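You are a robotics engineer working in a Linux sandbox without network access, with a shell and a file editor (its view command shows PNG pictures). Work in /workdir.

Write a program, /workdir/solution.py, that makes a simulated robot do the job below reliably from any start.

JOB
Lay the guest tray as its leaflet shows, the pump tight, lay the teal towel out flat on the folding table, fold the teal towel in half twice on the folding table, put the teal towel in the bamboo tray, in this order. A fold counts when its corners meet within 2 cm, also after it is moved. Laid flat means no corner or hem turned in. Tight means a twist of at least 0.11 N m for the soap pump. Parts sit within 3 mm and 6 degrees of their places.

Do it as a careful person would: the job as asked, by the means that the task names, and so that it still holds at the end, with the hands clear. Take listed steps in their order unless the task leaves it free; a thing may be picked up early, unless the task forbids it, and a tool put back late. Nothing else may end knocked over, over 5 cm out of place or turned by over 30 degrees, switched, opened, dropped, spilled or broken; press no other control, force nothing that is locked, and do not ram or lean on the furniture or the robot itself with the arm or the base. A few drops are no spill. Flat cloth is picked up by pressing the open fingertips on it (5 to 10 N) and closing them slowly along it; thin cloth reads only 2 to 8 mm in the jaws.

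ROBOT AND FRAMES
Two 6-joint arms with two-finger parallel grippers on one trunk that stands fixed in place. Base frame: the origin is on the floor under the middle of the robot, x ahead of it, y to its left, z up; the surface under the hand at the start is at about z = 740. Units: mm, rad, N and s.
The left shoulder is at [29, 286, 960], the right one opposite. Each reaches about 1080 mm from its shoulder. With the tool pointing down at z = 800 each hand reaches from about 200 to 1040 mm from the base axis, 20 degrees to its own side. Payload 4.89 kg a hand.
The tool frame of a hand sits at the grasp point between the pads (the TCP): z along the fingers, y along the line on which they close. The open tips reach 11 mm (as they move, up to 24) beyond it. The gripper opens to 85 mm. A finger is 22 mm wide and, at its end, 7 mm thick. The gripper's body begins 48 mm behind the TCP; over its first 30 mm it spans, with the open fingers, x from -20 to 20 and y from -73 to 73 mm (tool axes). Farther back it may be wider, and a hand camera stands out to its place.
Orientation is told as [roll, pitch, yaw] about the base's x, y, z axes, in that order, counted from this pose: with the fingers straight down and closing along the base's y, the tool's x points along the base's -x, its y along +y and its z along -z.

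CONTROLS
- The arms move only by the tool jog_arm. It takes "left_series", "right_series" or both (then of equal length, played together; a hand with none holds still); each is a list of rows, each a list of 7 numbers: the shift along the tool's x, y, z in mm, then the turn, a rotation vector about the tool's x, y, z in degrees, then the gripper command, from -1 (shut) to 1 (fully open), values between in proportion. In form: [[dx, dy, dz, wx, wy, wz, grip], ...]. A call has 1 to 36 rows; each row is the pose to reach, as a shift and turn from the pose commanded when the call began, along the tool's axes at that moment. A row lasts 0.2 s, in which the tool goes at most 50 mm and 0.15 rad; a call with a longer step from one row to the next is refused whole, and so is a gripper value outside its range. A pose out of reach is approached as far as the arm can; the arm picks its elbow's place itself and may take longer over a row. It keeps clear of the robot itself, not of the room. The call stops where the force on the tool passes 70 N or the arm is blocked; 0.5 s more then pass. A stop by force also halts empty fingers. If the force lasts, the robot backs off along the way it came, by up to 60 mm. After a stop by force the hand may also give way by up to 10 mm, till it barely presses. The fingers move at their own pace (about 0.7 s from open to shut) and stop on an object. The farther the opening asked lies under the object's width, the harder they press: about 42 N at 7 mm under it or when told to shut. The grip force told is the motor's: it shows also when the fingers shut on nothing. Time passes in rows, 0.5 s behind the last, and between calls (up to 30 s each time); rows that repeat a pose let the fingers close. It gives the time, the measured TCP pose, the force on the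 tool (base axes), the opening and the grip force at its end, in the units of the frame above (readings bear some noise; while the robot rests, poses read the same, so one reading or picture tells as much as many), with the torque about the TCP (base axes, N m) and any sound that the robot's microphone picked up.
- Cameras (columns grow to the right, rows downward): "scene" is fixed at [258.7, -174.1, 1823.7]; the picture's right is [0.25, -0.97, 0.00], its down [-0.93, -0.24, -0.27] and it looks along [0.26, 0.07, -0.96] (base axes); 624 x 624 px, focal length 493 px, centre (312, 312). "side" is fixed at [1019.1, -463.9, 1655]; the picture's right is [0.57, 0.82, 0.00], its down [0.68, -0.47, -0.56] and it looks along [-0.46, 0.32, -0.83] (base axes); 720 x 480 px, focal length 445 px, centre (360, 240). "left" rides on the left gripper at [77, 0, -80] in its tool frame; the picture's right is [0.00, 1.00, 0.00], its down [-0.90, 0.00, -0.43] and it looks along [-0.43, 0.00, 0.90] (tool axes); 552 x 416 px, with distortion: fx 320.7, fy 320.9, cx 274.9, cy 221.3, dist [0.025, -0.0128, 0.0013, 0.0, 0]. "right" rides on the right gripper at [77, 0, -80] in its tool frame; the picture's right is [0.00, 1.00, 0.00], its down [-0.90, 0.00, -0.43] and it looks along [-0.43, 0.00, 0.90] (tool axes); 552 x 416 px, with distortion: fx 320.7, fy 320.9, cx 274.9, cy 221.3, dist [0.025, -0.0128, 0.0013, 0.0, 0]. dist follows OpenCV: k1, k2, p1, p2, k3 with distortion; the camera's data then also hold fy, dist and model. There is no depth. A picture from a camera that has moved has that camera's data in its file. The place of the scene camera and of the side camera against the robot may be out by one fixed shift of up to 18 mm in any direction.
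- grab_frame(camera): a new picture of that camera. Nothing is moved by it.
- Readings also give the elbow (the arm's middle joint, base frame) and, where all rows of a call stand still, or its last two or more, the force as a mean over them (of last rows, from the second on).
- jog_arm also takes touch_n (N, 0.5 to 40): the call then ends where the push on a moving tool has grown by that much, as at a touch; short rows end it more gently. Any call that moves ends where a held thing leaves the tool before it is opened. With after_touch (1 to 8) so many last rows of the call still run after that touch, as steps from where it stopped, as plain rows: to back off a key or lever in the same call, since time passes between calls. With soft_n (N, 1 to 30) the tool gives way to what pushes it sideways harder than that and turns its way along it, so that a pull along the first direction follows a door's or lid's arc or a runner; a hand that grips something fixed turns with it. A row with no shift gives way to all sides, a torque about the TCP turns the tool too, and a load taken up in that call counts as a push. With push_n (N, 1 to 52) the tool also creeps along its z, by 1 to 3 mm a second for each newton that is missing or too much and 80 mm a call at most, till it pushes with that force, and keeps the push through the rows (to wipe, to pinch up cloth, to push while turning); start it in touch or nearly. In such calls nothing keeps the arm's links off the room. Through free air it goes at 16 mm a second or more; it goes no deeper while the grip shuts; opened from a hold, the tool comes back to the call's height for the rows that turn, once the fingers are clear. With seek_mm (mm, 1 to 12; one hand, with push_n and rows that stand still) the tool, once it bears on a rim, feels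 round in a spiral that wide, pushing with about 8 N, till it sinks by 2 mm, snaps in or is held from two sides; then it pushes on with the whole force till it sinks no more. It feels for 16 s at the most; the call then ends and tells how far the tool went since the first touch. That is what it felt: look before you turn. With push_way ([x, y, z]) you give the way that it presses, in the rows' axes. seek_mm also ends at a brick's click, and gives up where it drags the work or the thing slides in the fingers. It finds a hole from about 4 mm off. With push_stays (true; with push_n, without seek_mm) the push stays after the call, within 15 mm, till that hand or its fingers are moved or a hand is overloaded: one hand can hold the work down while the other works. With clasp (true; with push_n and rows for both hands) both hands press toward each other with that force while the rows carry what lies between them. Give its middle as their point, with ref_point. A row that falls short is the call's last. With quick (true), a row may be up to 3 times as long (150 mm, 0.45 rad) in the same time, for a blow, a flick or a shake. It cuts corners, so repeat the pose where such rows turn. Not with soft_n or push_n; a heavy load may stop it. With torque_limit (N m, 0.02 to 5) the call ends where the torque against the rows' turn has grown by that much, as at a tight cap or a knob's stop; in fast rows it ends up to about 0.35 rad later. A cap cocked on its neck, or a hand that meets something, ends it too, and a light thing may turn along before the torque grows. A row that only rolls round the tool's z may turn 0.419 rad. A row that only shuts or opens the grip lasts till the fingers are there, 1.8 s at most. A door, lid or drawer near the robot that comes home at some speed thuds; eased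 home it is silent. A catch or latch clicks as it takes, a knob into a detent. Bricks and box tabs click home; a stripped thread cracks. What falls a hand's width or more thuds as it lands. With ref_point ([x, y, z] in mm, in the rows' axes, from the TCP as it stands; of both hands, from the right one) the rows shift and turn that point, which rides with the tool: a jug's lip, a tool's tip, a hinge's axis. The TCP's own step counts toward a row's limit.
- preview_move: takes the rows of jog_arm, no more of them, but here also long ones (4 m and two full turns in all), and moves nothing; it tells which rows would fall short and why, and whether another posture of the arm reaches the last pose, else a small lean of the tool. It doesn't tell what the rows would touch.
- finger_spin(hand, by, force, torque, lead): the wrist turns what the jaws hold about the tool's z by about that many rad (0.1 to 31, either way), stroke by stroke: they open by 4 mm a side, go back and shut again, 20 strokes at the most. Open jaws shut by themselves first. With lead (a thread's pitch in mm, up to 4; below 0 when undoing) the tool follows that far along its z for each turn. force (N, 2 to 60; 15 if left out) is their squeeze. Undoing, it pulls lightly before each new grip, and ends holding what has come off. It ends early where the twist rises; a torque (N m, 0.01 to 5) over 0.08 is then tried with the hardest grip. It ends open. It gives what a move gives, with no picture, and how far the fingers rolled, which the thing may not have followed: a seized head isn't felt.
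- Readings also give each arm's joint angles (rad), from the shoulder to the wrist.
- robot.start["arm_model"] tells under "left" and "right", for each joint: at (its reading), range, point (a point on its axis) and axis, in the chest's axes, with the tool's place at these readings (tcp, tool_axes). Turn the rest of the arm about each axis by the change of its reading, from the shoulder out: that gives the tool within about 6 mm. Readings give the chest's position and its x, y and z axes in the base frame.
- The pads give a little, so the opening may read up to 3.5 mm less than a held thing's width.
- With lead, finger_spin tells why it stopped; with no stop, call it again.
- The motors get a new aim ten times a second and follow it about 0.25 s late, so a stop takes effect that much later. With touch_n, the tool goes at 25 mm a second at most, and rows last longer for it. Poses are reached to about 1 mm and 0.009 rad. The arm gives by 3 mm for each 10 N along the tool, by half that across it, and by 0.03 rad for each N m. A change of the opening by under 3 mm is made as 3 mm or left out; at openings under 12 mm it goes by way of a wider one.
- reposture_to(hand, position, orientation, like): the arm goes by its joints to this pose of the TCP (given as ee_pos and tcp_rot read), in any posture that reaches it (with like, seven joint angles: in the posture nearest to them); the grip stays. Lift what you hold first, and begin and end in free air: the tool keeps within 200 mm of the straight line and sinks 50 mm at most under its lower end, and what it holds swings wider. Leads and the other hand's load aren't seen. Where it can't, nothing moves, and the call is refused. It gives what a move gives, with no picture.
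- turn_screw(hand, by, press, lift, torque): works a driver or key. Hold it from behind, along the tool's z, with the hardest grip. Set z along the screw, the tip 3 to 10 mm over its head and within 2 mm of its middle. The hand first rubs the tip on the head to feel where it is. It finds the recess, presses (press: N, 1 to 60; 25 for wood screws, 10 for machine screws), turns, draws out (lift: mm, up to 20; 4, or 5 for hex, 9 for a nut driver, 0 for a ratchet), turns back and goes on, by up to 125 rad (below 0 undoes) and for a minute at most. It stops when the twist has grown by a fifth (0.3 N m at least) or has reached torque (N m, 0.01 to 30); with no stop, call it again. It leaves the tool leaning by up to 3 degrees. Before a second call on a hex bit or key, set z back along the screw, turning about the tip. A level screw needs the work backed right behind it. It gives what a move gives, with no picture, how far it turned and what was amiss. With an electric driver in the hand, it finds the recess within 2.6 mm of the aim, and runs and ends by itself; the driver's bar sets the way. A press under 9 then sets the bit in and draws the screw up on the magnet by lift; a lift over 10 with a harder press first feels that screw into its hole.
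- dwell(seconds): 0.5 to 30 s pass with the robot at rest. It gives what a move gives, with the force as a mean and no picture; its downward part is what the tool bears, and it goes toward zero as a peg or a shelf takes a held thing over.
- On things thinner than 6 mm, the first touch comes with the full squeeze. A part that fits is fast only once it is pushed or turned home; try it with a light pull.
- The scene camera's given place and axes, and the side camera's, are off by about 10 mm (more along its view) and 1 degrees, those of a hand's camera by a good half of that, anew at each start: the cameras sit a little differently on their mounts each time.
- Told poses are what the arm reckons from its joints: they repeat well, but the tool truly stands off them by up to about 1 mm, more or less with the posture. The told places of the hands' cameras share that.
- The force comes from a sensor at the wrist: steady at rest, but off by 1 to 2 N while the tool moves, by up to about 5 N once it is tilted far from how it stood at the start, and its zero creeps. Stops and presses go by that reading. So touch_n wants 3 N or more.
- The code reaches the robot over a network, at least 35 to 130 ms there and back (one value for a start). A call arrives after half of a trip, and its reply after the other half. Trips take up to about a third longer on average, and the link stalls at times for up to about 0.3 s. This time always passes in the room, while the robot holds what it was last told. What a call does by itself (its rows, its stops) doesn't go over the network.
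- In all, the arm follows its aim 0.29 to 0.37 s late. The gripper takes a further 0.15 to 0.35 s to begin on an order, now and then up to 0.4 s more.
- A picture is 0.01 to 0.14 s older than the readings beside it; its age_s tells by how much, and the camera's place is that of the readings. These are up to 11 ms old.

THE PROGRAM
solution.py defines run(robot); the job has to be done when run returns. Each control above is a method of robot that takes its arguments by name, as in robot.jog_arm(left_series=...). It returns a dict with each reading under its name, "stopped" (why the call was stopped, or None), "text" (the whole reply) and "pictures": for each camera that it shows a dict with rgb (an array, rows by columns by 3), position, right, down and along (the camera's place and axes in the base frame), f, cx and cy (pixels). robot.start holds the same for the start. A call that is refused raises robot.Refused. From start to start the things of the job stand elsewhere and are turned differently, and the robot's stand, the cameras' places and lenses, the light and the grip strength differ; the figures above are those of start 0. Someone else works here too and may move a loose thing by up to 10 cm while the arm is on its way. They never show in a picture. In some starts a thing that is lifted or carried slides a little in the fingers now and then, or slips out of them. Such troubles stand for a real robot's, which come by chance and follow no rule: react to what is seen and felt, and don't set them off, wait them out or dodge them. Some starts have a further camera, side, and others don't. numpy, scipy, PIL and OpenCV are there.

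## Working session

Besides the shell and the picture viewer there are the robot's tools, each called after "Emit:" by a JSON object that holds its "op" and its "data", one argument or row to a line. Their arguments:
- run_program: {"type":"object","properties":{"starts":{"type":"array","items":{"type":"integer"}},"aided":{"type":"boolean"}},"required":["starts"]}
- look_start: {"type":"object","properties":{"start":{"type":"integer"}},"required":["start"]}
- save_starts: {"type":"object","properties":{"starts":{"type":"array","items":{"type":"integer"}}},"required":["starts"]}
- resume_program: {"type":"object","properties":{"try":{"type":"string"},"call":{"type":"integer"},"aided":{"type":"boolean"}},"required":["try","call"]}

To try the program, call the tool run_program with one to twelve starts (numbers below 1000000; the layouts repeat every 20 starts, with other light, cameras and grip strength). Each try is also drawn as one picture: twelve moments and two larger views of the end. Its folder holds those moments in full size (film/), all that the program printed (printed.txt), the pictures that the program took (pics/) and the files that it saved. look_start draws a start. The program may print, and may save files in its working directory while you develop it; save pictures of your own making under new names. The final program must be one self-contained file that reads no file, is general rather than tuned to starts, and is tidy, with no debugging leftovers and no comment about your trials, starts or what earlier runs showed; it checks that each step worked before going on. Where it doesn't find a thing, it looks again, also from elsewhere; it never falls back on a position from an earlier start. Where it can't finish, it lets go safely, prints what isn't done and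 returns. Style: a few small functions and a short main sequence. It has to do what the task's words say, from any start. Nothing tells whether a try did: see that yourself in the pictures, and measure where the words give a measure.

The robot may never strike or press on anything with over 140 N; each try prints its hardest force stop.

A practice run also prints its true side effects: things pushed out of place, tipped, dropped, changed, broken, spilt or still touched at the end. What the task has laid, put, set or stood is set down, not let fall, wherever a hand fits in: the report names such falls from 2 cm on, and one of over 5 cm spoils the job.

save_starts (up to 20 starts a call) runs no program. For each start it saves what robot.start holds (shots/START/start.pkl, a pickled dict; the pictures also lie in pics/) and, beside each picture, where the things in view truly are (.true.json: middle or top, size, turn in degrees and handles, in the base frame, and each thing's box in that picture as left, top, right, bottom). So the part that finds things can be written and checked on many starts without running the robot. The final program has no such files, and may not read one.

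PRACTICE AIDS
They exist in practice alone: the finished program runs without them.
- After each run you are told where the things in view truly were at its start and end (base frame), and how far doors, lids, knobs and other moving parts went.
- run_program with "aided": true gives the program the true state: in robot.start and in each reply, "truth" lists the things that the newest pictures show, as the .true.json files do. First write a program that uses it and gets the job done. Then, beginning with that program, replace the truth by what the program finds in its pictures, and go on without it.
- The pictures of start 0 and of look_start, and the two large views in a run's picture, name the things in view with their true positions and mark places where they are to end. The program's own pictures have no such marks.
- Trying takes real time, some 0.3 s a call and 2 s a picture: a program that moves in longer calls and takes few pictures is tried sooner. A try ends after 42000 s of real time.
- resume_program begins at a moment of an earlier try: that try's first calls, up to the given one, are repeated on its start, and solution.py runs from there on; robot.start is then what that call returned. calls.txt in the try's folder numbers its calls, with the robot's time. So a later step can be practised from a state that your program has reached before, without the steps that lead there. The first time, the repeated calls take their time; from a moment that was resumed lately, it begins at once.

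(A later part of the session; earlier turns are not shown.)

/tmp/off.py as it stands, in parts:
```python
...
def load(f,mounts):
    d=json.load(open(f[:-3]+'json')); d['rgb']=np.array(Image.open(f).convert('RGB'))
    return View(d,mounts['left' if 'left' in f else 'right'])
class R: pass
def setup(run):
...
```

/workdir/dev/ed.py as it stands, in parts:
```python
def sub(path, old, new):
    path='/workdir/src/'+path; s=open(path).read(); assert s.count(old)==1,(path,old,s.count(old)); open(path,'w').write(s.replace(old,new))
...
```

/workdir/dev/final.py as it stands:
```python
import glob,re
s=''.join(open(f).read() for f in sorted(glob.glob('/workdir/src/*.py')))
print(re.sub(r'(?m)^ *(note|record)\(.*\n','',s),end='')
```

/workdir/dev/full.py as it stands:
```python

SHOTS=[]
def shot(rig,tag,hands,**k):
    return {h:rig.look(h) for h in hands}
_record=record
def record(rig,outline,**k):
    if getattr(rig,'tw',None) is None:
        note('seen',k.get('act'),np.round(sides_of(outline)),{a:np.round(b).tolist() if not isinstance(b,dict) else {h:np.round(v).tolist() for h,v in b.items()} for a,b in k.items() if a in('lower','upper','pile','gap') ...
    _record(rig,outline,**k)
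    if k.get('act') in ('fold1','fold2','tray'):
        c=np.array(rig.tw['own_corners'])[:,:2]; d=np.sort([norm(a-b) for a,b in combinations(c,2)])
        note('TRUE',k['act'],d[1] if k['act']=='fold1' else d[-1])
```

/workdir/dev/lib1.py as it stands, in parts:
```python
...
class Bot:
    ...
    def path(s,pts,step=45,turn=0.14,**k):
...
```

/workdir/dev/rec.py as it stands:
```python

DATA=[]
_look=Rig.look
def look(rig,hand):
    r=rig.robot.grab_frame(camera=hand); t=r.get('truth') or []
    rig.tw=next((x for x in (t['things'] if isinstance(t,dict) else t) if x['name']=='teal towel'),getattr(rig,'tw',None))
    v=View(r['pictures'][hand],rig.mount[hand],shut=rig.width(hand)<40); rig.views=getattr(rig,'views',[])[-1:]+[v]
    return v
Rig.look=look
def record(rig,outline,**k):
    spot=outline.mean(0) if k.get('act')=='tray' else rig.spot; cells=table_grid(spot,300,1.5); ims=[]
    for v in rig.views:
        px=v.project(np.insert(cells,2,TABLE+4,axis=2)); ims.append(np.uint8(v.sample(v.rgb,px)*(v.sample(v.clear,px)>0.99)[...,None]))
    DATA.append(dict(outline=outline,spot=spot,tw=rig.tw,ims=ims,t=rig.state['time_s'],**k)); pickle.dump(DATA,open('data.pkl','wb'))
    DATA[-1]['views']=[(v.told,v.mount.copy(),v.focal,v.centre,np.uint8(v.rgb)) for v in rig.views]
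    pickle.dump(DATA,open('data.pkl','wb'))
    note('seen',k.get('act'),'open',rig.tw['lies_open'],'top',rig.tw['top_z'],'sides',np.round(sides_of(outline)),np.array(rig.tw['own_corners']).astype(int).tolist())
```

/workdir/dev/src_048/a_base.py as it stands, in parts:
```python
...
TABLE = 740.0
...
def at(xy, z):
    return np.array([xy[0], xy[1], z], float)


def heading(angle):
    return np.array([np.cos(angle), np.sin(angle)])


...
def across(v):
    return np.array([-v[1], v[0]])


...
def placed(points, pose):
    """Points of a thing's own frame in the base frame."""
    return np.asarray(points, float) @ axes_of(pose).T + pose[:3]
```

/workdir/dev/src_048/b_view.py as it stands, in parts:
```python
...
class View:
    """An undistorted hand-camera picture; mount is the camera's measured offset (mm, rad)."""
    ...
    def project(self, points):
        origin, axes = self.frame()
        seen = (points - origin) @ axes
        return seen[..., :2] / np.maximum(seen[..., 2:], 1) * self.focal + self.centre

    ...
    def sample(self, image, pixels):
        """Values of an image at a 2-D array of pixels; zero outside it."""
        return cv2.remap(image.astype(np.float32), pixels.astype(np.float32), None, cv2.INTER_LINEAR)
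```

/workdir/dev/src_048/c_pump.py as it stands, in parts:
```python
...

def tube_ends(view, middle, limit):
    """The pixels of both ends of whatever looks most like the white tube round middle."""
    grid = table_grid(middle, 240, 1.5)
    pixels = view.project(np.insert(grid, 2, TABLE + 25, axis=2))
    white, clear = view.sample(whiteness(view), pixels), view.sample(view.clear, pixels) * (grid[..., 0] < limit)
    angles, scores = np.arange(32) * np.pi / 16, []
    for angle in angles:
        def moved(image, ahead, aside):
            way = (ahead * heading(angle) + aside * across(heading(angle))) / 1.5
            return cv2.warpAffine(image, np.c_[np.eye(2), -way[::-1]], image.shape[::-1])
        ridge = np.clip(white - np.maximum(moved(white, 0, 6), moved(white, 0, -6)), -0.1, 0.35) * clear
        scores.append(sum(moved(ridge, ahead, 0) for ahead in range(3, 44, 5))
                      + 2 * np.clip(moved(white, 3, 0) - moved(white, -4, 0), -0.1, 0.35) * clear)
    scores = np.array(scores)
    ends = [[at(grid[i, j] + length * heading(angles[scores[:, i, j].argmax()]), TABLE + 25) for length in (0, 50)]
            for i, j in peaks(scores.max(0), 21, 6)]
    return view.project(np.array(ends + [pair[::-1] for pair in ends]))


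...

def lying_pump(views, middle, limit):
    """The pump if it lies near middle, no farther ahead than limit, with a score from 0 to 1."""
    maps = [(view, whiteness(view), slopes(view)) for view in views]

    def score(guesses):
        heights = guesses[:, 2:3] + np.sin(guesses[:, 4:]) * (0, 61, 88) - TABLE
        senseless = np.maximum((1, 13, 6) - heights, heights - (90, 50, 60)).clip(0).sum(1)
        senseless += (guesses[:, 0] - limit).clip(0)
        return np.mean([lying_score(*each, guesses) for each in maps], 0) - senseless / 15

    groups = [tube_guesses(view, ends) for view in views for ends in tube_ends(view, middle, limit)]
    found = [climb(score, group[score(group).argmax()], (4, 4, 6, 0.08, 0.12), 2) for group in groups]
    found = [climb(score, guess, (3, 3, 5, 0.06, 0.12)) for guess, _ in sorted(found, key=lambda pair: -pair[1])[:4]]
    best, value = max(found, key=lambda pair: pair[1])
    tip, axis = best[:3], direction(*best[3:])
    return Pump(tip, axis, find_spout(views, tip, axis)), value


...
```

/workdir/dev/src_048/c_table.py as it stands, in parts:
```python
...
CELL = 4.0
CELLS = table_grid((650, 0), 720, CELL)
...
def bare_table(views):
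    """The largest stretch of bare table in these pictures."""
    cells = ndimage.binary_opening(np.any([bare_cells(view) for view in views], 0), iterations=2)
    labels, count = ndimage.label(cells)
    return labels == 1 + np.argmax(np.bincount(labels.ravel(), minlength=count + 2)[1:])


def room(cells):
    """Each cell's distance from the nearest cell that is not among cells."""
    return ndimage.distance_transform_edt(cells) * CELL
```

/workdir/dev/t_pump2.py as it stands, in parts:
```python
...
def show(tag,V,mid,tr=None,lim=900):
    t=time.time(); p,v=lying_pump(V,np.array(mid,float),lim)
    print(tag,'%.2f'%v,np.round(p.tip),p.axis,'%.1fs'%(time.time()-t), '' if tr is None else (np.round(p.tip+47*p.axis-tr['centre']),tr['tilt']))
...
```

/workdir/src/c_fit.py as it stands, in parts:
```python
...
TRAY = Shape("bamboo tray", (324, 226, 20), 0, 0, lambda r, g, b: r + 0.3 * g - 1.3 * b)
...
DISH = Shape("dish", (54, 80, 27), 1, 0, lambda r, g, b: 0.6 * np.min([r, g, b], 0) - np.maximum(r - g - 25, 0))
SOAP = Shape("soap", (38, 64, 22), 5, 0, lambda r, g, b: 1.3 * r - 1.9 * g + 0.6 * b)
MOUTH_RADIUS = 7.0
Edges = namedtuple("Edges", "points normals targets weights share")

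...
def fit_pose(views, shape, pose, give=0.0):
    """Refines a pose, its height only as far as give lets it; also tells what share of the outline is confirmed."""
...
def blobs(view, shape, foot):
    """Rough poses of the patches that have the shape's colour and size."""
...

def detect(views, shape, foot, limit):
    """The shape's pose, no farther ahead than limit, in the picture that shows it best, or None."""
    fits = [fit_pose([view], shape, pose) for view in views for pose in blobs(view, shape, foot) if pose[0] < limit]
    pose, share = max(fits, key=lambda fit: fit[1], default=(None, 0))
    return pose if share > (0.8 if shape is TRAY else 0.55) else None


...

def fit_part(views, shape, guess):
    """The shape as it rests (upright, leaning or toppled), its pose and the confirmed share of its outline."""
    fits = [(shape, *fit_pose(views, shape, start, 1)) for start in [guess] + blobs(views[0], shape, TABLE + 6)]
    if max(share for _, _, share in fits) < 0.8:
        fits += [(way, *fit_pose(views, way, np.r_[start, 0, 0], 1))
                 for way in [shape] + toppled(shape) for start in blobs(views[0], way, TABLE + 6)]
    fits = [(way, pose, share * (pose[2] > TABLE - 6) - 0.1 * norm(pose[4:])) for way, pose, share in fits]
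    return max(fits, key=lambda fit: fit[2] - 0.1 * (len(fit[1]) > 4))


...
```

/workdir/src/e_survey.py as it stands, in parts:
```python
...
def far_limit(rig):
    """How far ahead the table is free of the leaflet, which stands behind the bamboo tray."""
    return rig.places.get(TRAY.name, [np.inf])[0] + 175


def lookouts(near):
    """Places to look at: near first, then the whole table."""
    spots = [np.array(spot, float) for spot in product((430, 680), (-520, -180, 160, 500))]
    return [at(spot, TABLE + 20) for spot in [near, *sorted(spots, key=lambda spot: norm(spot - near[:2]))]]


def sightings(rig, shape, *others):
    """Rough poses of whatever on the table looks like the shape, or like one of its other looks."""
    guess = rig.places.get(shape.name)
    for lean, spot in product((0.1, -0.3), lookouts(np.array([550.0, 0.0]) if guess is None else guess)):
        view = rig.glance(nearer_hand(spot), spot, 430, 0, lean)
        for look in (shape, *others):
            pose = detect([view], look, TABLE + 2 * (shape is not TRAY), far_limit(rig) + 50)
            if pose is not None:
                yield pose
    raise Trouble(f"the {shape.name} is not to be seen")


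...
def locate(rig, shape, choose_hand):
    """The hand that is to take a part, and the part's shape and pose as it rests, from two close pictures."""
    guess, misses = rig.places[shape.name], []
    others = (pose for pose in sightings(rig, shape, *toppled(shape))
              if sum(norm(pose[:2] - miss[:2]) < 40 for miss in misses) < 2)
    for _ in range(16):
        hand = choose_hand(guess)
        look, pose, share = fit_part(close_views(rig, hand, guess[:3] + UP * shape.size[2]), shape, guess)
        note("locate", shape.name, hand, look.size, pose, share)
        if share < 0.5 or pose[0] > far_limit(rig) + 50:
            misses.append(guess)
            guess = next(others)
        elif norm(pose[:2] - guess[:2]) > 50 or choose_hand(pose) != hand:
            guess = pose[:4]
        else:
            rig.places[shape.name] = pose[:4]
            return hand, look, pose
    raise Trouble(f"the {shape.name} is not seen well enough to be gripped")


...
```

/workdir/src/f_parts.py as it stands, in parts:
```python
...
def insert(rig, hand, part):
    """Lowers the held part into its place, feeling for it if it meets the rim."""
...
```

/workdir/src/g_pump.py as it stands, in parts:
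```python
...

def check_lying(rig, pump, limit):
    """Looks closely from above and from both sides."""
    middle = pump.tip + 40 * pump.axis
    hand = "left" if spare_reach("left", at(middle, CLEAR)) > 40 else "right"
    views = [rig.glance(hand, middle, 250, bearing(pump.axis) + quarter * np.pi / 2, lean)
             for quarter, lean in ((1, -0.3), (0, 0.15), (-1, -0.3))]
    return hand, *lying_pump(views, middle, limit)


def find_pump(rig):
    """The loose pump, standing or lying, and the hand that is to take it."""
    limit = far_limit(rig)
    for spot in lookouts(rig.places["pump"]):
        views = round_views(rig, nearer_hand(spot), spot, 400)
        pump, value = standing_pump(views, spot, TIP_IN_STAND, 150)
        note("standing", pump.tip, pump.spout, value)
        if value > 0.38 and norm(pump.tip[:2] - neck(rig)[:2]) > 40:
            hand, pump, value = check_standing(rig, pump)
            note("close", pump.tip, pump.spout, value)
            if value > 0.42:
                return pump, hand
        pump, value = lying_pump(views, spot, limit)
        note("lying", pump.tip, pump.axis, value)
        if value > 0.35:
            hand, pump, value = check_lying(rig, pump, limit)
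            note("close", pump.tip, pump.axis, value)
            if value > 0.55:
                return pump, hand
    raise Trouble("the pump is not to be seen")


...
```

```bash
cd /workdir; cat > /tmp/t4.py <<'E'
exec(open('/tmp/off.py').read())
import pickle
np.set_printoptions(precision=1,suppress=True,linewidth=200)
D=pickle.load(open('/tmp/dish.pkl','rb'))
def mk(t):
    v=View.__new__(View); v.told,v.mount,v.focal,v.centre,rgb=t; v.rgb=rgb.astype(np.float32); return v
def profiles(view,pose):
    half=np.array([27,40.]); out=[]
    inset=np.arange(0,14.1,1)[:,None]; along=np.linspace(-.6,.6,20)[None]
    for k in (0,1):
        for s in (-1,1):
            p=np.zeros((len(inset),20,3)); p[...,k]=s*(half[k]-inset); p[...,1-k]=along*half[1-k]; p[...,2]=27
            out.append(view.sample(view.rgb.mean(2),view.project(placed(p,pose))).mean(1))
    return np.array(out)
rows=[]
for run,n,hand,pose,share,vs in D:
    pr=np.array([profiles(mk(v),pose) for v in vs])
    c=np.ptp(pr[...,3:11],axis=2)
    rows.append((np.median(c),run,n,hand,round(share,2),c.ravel(),pr[...,-1].mean(),pr[0]))
rows.sort(key=lambda r:r[0])
for r in rows[:16]+rows[-2:]: print(round(float(r[0]),1),*r[1:6],round(float(r[6])))
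print(np.percentile([r[0] for r in rows],[10,25,50,75]))
print(rows[0][7]); print(rows[3][7]); print(rows[60][7])
E
python3 /tmp/t4.py
```

```text
1.6 052_start1209 1 ight 1.0 [1.7 1.2 0.9 2.  1.6 2.2 1.  1.7] 229
2.5 052_start1209 2 ight 1.0 [3.9 3.  2.4 1.2 2.6 1.4 4.8 2.1] 223
16.2 047_start1101 0 left 1.0 [57.2  0.6 44.5  9.3 23.   7.3 37.1  4.4] 254
21.8 048_start241 0 left 1.0 [66.9  1.6 23.3  2.  62.3 20.3 46.9 16.5] 253
29.3 043_start1001 0 left 1.0 [43.   5.9 22.3 14.8 32.2 31.5 39.2 27. ] 241
31.2 052_start1201 0 left 1.0 [73.   5.1 44.8 14.3 50.  19.1 43.3 16.8] 241
31.7 046_start230 0 left 1.0 [57.8 20.9 28.9 30.  52.5 29.5 33.8 33.5] 219
32.7 043_start138 0 left 1.0 [64.7 15.2 39.8 17.5 32.5 33.  44.3 19.8] 254
36.1 052_start1211 0 left 1.0 [34.6  8.1 41.  12.1 37.6 53.7 60.8 27.3] 254
36.5 048_start246 0 ight 1.0 [39.6 27.8 49.7 33.4 31.5 63.5 54.2 31.1] 190
37.5 040_start201 0 left 1.0 [75.6 16.7 46.9 36.3 48.5 15.7 38.6 28.4] 252
38.0 040_start210 0 left 1.0 [56.  23.  47.9 27.5 37.4 38.5 45.4 24.7] 234
38.7 047_start1119 1 ight 0.95 [47.8 31.6 43.2 32.  34.2 60.9 48.2 30.7] 192
38.7 043_start1001 1 ight 1.0 [59.4 10.9 19.2 10.1 53.4 37.9 45.5 39.6] 253
39.7 048_start247 0 ight 1.0 [39.8 39.  50.4 33.  38.4 67.  50.9 39.5] 200
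40.6 047_start1106 0 ight 1.0 [56.  41.2 42.1 34.2 25.6 60.5 39.9 37.5] 156
62.8 052_start1202 1 ight 1.0 [77.2 45.8 62.1 41.3 69.4 63.6 63.9 40.8] 221
63.1 043_start197 1 ight 0.99 [86.5 58.2 68.2 56.6 75.5 49.3 62.4 63.7] 216
[39.  43.8 47.8 52.4]
[[154.7 229.9 239.1 235.1 233.8 233.7 234.  233.7 233.4 233.6 234.4 234.3 233.7 233.7 233.8]
 [132.7 199.3 234.  235.3 235.7 236.2 235.8 236.4 236.2 236.1 236.4 236.8 237.2 237.2 237.1]
 [140.7 210.7 234.9 236.8 236.3 236.9 236.7 236.2 236.  236.5 236.5 236.4 236.3 235.6 235.3]
 [164.7 230.  237.7 238.1 238.9 239.2 239.5 240.1 240.  239.2 239.4 239.7 239.8 239.2 238.8]]
[[203.2 252.1 254.2 249.3 217.  182.4 184.6 190.5 206.2 222.2 240.6 252.9 253.9 254.  254.1]
 [158.6 247.1 254.  253.9 254.  252.4 252.9 253.7 254.  253.9 253.9 254.  254.  254.  254. ]
 [186.4 246.4 252.4 251.1 231.9 227.8 234.6 239.  243.8 248.6 251.1 251.8 252.2 252.4 252.5]
 [201.7 252.5 254.7 254.4 254.  252.5 252.9 253.5 253.9 254.3 254.4 254.2 254.2 254.4 254.5]]
[[161.3 237.9 247.5 235.8 201.4 167.7 166.9 175.2 187.1 198.6 209.7 221.  229.1 234.5 237.7]
 [149.1 224.8 243.2 246.5 233.4 214.  215.5 221.6 228.4 234.3 238.4 241.3 242.4 243.1 243.6]
 [153.9 228.7 244.6 242.8 221.5 197.9 196.3 201.7 208.9 218.7 225.1 229.9 234.1 236.2 237.7]
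 [173.4 234.2 244.9 235.1 202.7 198.9 209.4 219.2 230.  238.7 243.3 245.2 246.6 246.7 246.7]]
```

```bash
cd /workdir; grep -n "limit" src/*.py | grep -v torque_limit; cat > /tmp/p3.py <<'E'
from ed import *
sub('c_fit.py','MOUTH_RADIUS = 7.0\n','UPTURNED_DISH = DISH._replace(name="upturned dish")\nMOUTH_RADIUS = 7.0\n')
sub('c_fit.py','''def fit_part(views, shape, guess):
    """The shape as it rests (upright, leaning or toppled), its pose and the confirmed share of its outline."""
''','''def is_upturned(views, pose):
    """Whether the dish's upper face is evenly lit along its edges, where its well would show."""
    half, inset, along = np.array(DISH.size[:2]) / 2, np.arange(3, 11)[:, None, None], np.linspace(-0.6, 0.6, 20)[:, None]
    bands = [np.insert(out * (half - inset) + along * across(out) * half, 2, DISH.size[2], axis=2)
             for out in heading(np.arange(4) * np.pi / 2).T]
    levels = np.array([view.sample(view.rgb.mean(2), view.project(placed(band, pose))).mean(1)
                       for view in views for band in bands])
    return np.median(np.ptp(levels, axis=1)) < 7 and np.median(levels) < 250


def fit_part(views, shape, guess):
    """The shape as it rests (upright, leaning, toppled or upturned), its pose and the confirmed share of its outline."""
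''')
sub('c_fit.py','''    return max(fits, key=lambda fit: fit[2] - 0.1 * (len(fit[1]) > 4))
''','''    way, pose, share = max(fits, key=lambda fit: fit[2] - 0.1 * (len(fit[1]) > 4))
    return UPTURNED_DISH if way is DISH and is_upturned(views, pose) else way, pose, share
''')
sub('c_fit.py','''def detect(views, shape, foot, limit):
    """The shape's pose, no farther ahead than limit, in the picture that shows it best, or None."""
    fits = [fit_pose([view], shape, pose) for view in views for pose in blobs(view, shape, foot) if pose[0] < limit]
''','''def detect(views, shape, foot, allowed):
    """The shape's pose, at an allowed place, in the picture that shows it best, or None."""
    fits = [fit_pose([view], shape, pose) for view in views for pose in blobs(view, shape, foot) if allowed(pose)]
''')
sub('c_pump.py','def tube_ends(view, middle, limit):','def tube_ends(view, middle, allowed):')
sub('c_pump.py','(grid[..., 0] < limit)','allowed(grid)')
sub('c_pump.py','''def lying_pump(views, middle, limit):
    """The pump if it lies near middle, no farther ahead than limit, with a score from 0 to 1."""''','''def lying_pump(views, middle, allowed):
    """The pump if it lies at an allowed place near middle, with a score from 0 to 1."""''')
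sub('c_pump.py','''        senseless += (guesses[:, 0] - limit).clip(0)
''','''        senseless += 10 * ~allowed(guesses)
''')
sub('c_pump.py','tube_ends(view, middle, limit)]','tube_ends(view, middle, allowed)]')
sub('e_survey.py','''def lookouts(near):''','''def off_leaflet(rig):
    """A test for points that fails on the leaflet: where, farther ahead, a wide stretch is not bare table."""
    covered = (room(room(~rig.bare) < 50) < 55) & (CELLS[..., 0] > far_limit(rig))

    def allowed(points):
        cells = ((points[..., :2] - CELLS[0, 0]) / CELL).round().clip(0, len(CELLS) - 1).astype(int)
        return ~covered[cells[..., 0], cells[..., 1]]

    return allowed


def lookouts(near):''')
sub('e_survey.py','(shape is not TRAY), far_limit(rig) + 50)\n            if','(shape is not TRAY), off_leaflet(rig))\n            if')
sub('e_survey.py','(shape is not TRAY), far_limit(rig) + 50)','(shape is not TRAY), off_leaflet(rig))')
sub('e_survey.py','or pose[0] > far_limit(rig) + 50:','or not off_leaflet(rig)(pose):')
sub('e_survey.py','"""How far ahead the table is free of the leaflet,','"""How far ahead the table is surely free of the leaflet,')
sub('g_pump.py','def check_lying(rig, pump, limit):','def check_lying(rig, pump):')
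sub('g_pump.py','lying_pump(views, middle, limit)','lying_pump(views, middle, off_leaflet(rig))')
sub('g_pump.py','    limit = far_limit(rig)\n','')
sub('g_pump.py','lying_pump(views, spot, limit)','lying_pump(views, spot, off_leaflet(rig))')
sub('g_pump.py','check_lying(rig, pump, limit)','check_lying(rig, pump)')
E
cd dev; PYTHONPATH=. python3 /tmp/p3.py; cd ..; sed -i 's/far_limit(rig)+50/off_leaflet(rig)/' /tmp/off.py
cat > /tmp/t5.py <<'E'
exec(open('/tmp/off.py').read())
import pickle
np.set_printoptions(precision=2,suppress=True,linewidth=200)
def mk(t):
    v=View.__new__(View); v.told,v.mount,v.focal,v.centre,rgb=t; v.rgb=rgb.astype(np.float32); return v
print([(run,n) for run,n,hand,pose,share,vs in pickle.load(open('/tmp/dish.pkl','rb')) if is_upturned([mk(v) for v in vs],pose)])
cache=pickle.load(open('/tmp/bare.pkl','rb')); ims=[]
for run,(bare,tray) in list(cache.items())[:20]:
    rig=R(); rig.bare=bare; rig.places={TRAY.name:tray}
    ok=off_leaflet(rig)(CELLS); im=np.zeros(bare.shape+(3,),np.uint8); im[bare]=(90,110,140); im[~ok]=(200,60,60); im[~bare&ok]=(20,20,20)
    ims.append(im[::-1,::-1][50:310])
Image.fromarray(np.vstack([np.hstack(ims[5*r:5*r+5]) for r in range(4)])).save('/tmp/m.png')
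rig,P,keys=setup('052_start1203'); print(keys[55:90])
E
python3 /tmp/t5.py
```

```text
src/c_fit.py:94:def detect(views, shape, foot, limit):
src/c_fit.py:95:    """The shape's pose, no farther ahead than limit, in the picture that shows it best, or None."""
src/c_fit.py:96:    fits = [fit_pose([view], shape, pose) for view in views for pose in blobs(view, shape, foot) if pose[0] < limit]
src/c_pump.py:74:def tube_ends(view, middle, limit):
src/c_pump.py:78:    white, clear = view.sample(whiteness(view), pixels), view.sample(view.clear, pixels) * (grid[..., 0] < limit)
src/c_pump.py:118:def lying_pump(views, middle, limit):
src/c_pump.py:119:    """The pump if it lies near middle, no farther ahead than limit, with a score from 0 to 1."""
src/c_pump.py:125:        senseless += (guesses[:, 0] - limit).clip(0)
src/c_pump.py:128:    groups = [tube_guesses(view, ends) for view in views for ends in tube_ends(view, middle, limit)]
src/e_survey.py:5:def far_limit(rig):
src/e_survey.py:22:            pose = detect([view], look, TABLE + 2 * (shape is not TRAY), far_limit(rig) + 50)
src/e_survey.py:62:        pose = detect(views, shape, TABLE + 4 * (shape is not TRAY), far_limit(rig) + 50)
src/e_survey.py:85:        if share < 0.5 or pose[0] > far_limit(rig) + 50:
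src/f_parts.py:22:    excess = [130 - norm(links - rig.places[BOTTLE.name][:2], axis=-1), links[..., 0] - far_limit(rig),
src/f_parts.py:32:    worth -= 0.5 * (CELLS[..., 0] - far_limit(rig) + 110).clip(0)
src/g_pump.py:38:def check_lying(rig, pump, limit):
src/g_pump.py:44:    return hand, *lying_pump(views, middle, limit)
src/g_pump.py:49:    limit = far_limit(rig)
src/g_pump.py:59:        pump, value = lying_pump(views, spot, limit)
src/g_pump.py:62:            hand, pump, value = check_lying(rig, pump, limit)
src/h_outline.py:88:    worth = ndimage.gaussian_filter(worth - 2 * (CELLS[..., 0] - far_limit(rig) + 150).clip(0), 12)
src/j_towel.py:139:def demand_fold(rig, corner, miss, limit):
src/j_towel.py:141:    note("fold", miss, limit)
src/j_towel.py:142:    if miss > limit:
src/j_towel.py:147:def fold_and_stow(rig, limits):
src/j_towel.py:149:    limit = next(limits)
src/j_towel.py:155:    demand_fold(rig, upper["left"], max(norm(upper[side] - lower[side]) for side in HANDS), limit)
src/j_towel.py:158:    demand_fold(rig, pile[-1], spread_of(pile), limit + 1)
src/j_towel.py:161:    demand_fold(rig, *check_in_tray(rig), limit)
src/z_main.py:28:    limits = np.linspace(16.5, 19.5, 26)
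src/z_main.py:34:             ("the towel folded and in the tray", len(limits), put_down_towel, fold_and_stow, iter(limits))]
[('052_start1209', 2), ('052_start1209', 1)]
[192, 194, 196, 198, 201, 203, 205, 207, 210, 212, 214, 216, 223, 224, 226, 227, 230, 232, 234, 237, 239, 241, 243, 245, 247, 250, 252, 254, 256, 258, 260, 264, 266, 268, 270]
```

View /tmp/m.png

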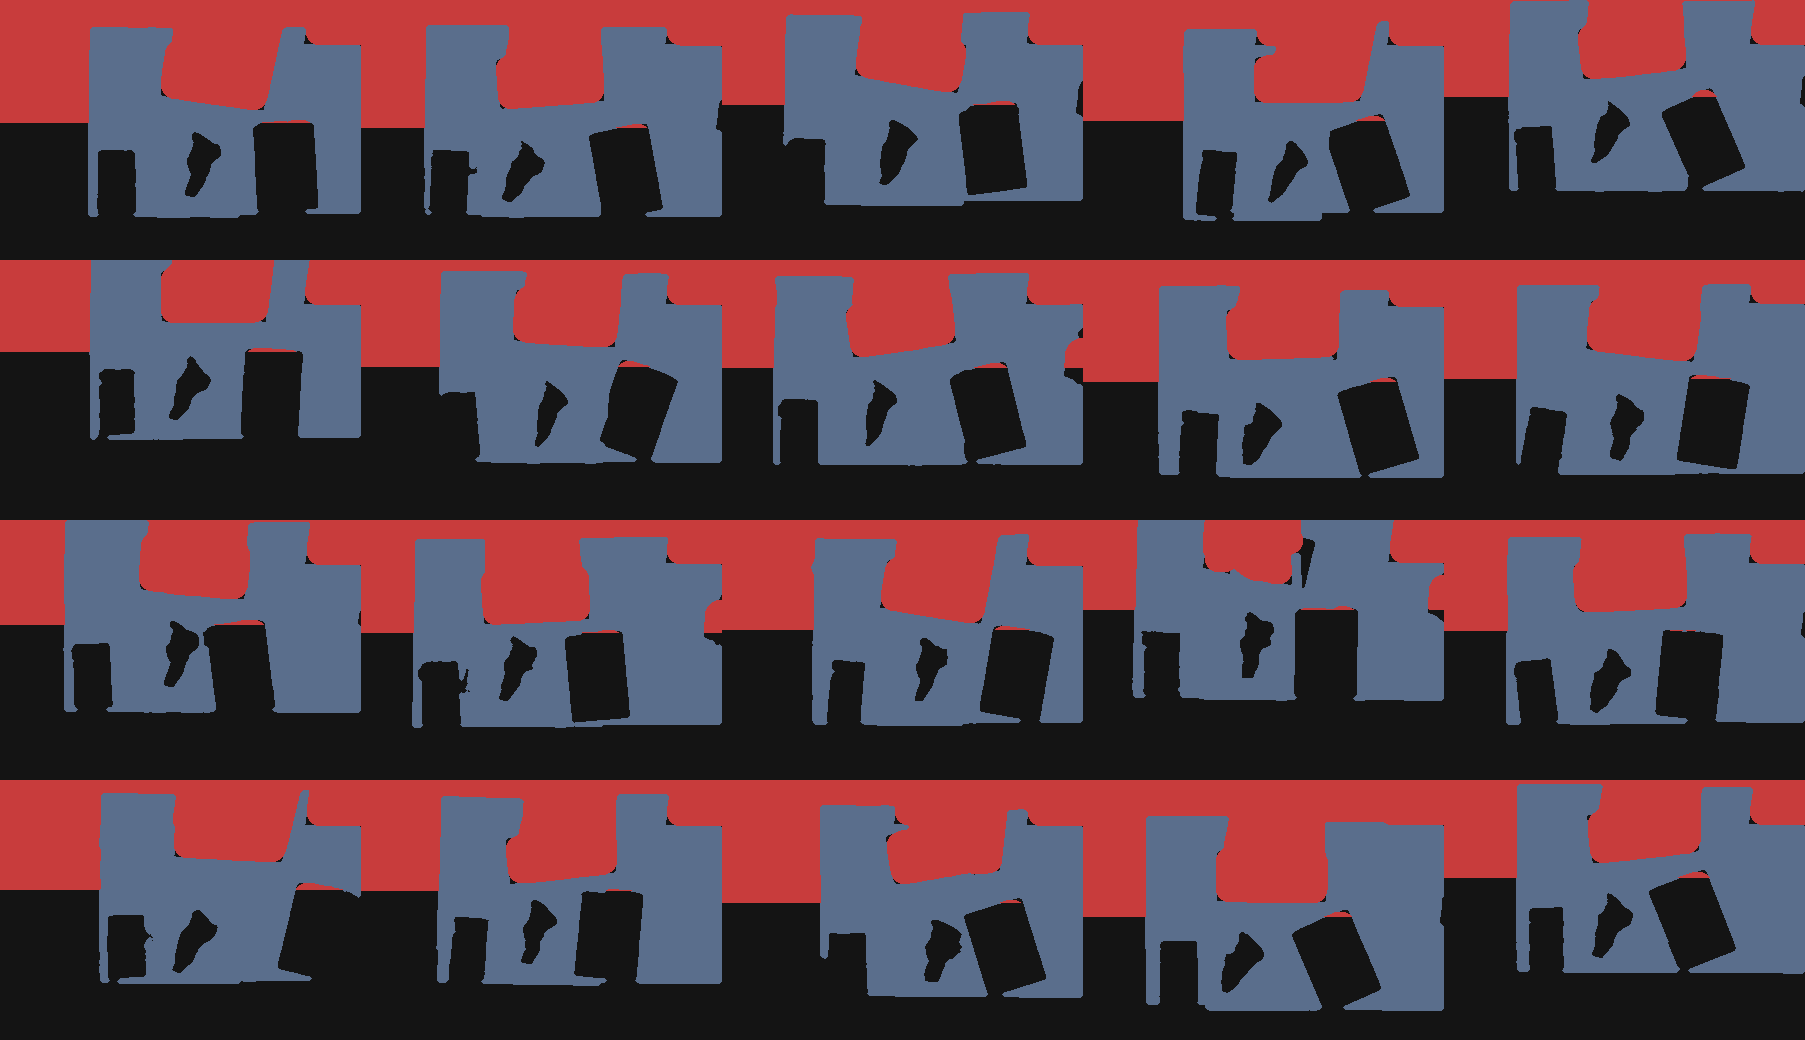

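```bash
cd /workdir; cat > /tmp/t6.py <<'E'
exec(open('/tmp/off.py').read())
from multiprocessing import Pool
np.set_printoptions(precision=0,suppress=True,linewidth=200)
def job(run):
    rig,P,keys=setup(run); keys=keys[14:]; spot=at(rig.places[DISH.name],TABLE+20); out=run
    J={k:json.load(open(P[k][:-3]+'json')) for k in keys[:120]}
    far=[k for k in J if 'left' in P[k] and abs(norm(spot-J[k]['position'])-400)<25][:3]
    vs=[load(P[k],rig.mount) for k in far]
    for allowed in (lambda p:p[...,0]<far_limit(rig),off_leaflet(rig)):
        p,v=lying_pump(vs,spot,allowed); out+=f' | {p.tip} {v:.2f}'
    if '1203' in run:
        rig.bare=bare_table([load(P[k],rig.mount) for k in (223,224,226,227)])
        for ks in ((230,232,234),(237,239,241)):
            p,v=lying_pump([load(P[k],rig.mount) for k in ks],np.array([700,-100,760.]),off_leaflet(rig)); out+=f'\n   after slip {p.tip} {v:.2f}'
    return out
runs=[os.path.basename(r) for r in sorted(glob.glob('/workdir/runs/04[68]_*')+glob.glob('/workdir/runs/052_*')) if int(r.split('start')[1])%20 in (1,3,4,5,9,10,13,14,16,17,19)]
with Pool(2) as p: print('\n'.join(p.map(job,runs)))
E
OMP_NUM_THREADS=1 timeout 560 python3 /tmp/t6.py
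```

```text
046_start229 | [495. 336. 791.] 0.91 | [495. 336. 791.] 0.91
046_start230 | [331. 317. 786.] 0.42 | [331. 317. 786.] 0.42
046_start233 | [452. 305. 747.] 0.58 | [452. 305. 747.] 0.58
046_start234 | [572. 268. 760.] 0.94 | [572. 268. 760.] 0.94
046_start236 | [320. 324. 776.] 0.92 | [320. 324. 776.] 0.92
046_start237 | [404. 205. 784.] 0.88 | [404. 205. 784.] 0.88
046_start239 | [592. 302. 750.] 0.96 | [592. 302. 750.] 0.96
048_start241 | [445. 316. 779.] 0.52 | [445. 316. 779.] 0.52
048_start243 | [608.  95. 753.] 0.86 | [608.  95. 753.] 0.86
048_start244 | [361. 380. 771.] 0.75 | [361. 380. 771.] 0.75
048_start245 | [462. 254. 744.] 0.77 | [462. 254. 744.] 0.77
048_start249 | [494. 337. 790.] 0.93 | [494. 337. 790.] 0.93
048_start250 | [335. 321. 784.] 0.50 | [335. 321. 784.] 0.50
052_start1201 | [448. 313. 752.] 0.50 | [448. 313. 752.] 0.50
052_start1203 | [610.  94. 753.] 0.92 | [610.  94. 753.] 0.92
   after slip [793. -47. 757.] 0.72
   after slip [796. -44. 751.] 0.92
052_start1205 | [448. 304. 741.] 0.88 | [448. 304. 741.] 0.88
052_start1209 | [492. 337. 792.] 0.85 | [492. 337. 792.] 0.85
052_start1214 | [572. 271. 763.] 0.98 | [572. 271. 763.] 0.98
052_start1217 | [404. 204. 784.] 0.84 | [404. 204. 784.] 0.84
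052_start1219 | [591. 303. 750.] 0.87 | [591. 303. 750.] 0.87
```

```bash
cd /workdir; ls; cat dev/build.sh; wc -l src/*; ls dev | head -80
```

```text
dev
pics
runs
shots
solution.py
src
start0
view
#!/bin/bash
# no argument: final program; "full": all sources plus aids; else: sources without main, aids and the files
cd /workdir
if [ "$1" = full ]; then cat src/*.py dev/dbg.py dev/rec.py dev/full.py "${@:2}" > solution.py
elif [ -n "$1" ]; then cat $(ls src/*.py | grep -v z_main) dev/dbg.py "$@" > solution.py
else python3 dev/final.py > solution.py; fi
python3 -c "import ast;ast.parse(open('/workdir/solution.py').read())"
   63 src/a_base.py
   49 src/b_view.py
  157 src/c_fit.py
  170 src/c_pump.py
   42 src/c_table.py
  173 src/d_rig.py
  129 src/e_survey.py
  165 src/f_parts.py
  265 src/g_pump.py
  125 src/h_outline.py
  139 src/i_cloth.py
  161 src/j_towel.py
   41 src/z_main.py
 1679 total
build.sh
colors.py
crop.py
dbg.py
ds.py
e1.py
e10.py
e11.py
e12.py
e13.py
e14.py
e2.py
e3.py
e4.py
e5.py
e6.py
e7.py
e8.py
e9.py
ed.py
fa.py
fb.py
fc.py
fd.py
fe.py
ff.py
ff2.py
fg.py
fh.py
fi.py
final.py
fj.py
fk.py
fl.py
folds.py
folds2.py
full.py
lib0.py
lib1.py
lint.py
logs.sh
montage.py
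plot.py
pumps.py
rec.py
show.sh
solution_046.py
solution_048.py
src_048
t_cal.py
t_cal2.py
t_cal3.py
t_cal4.py
t_cal5.py
t_cal6.py
t_corner.py
t_det.py
t_det2.py
t_det3.py
t_f1.py
t_held.py
t_held2.py
t_held3.py
t_held4.py
t_lay.py
t_map.py
t_pd.py
t_pocket.py
t_pump.py
t_pump2.py
t_pv.py
t_shape.py
t_sp10.py
t_sp2.py
t_sp3.py
t_sp4.py
t_sp5.py
t_sp6.py
t_sp7.py
```

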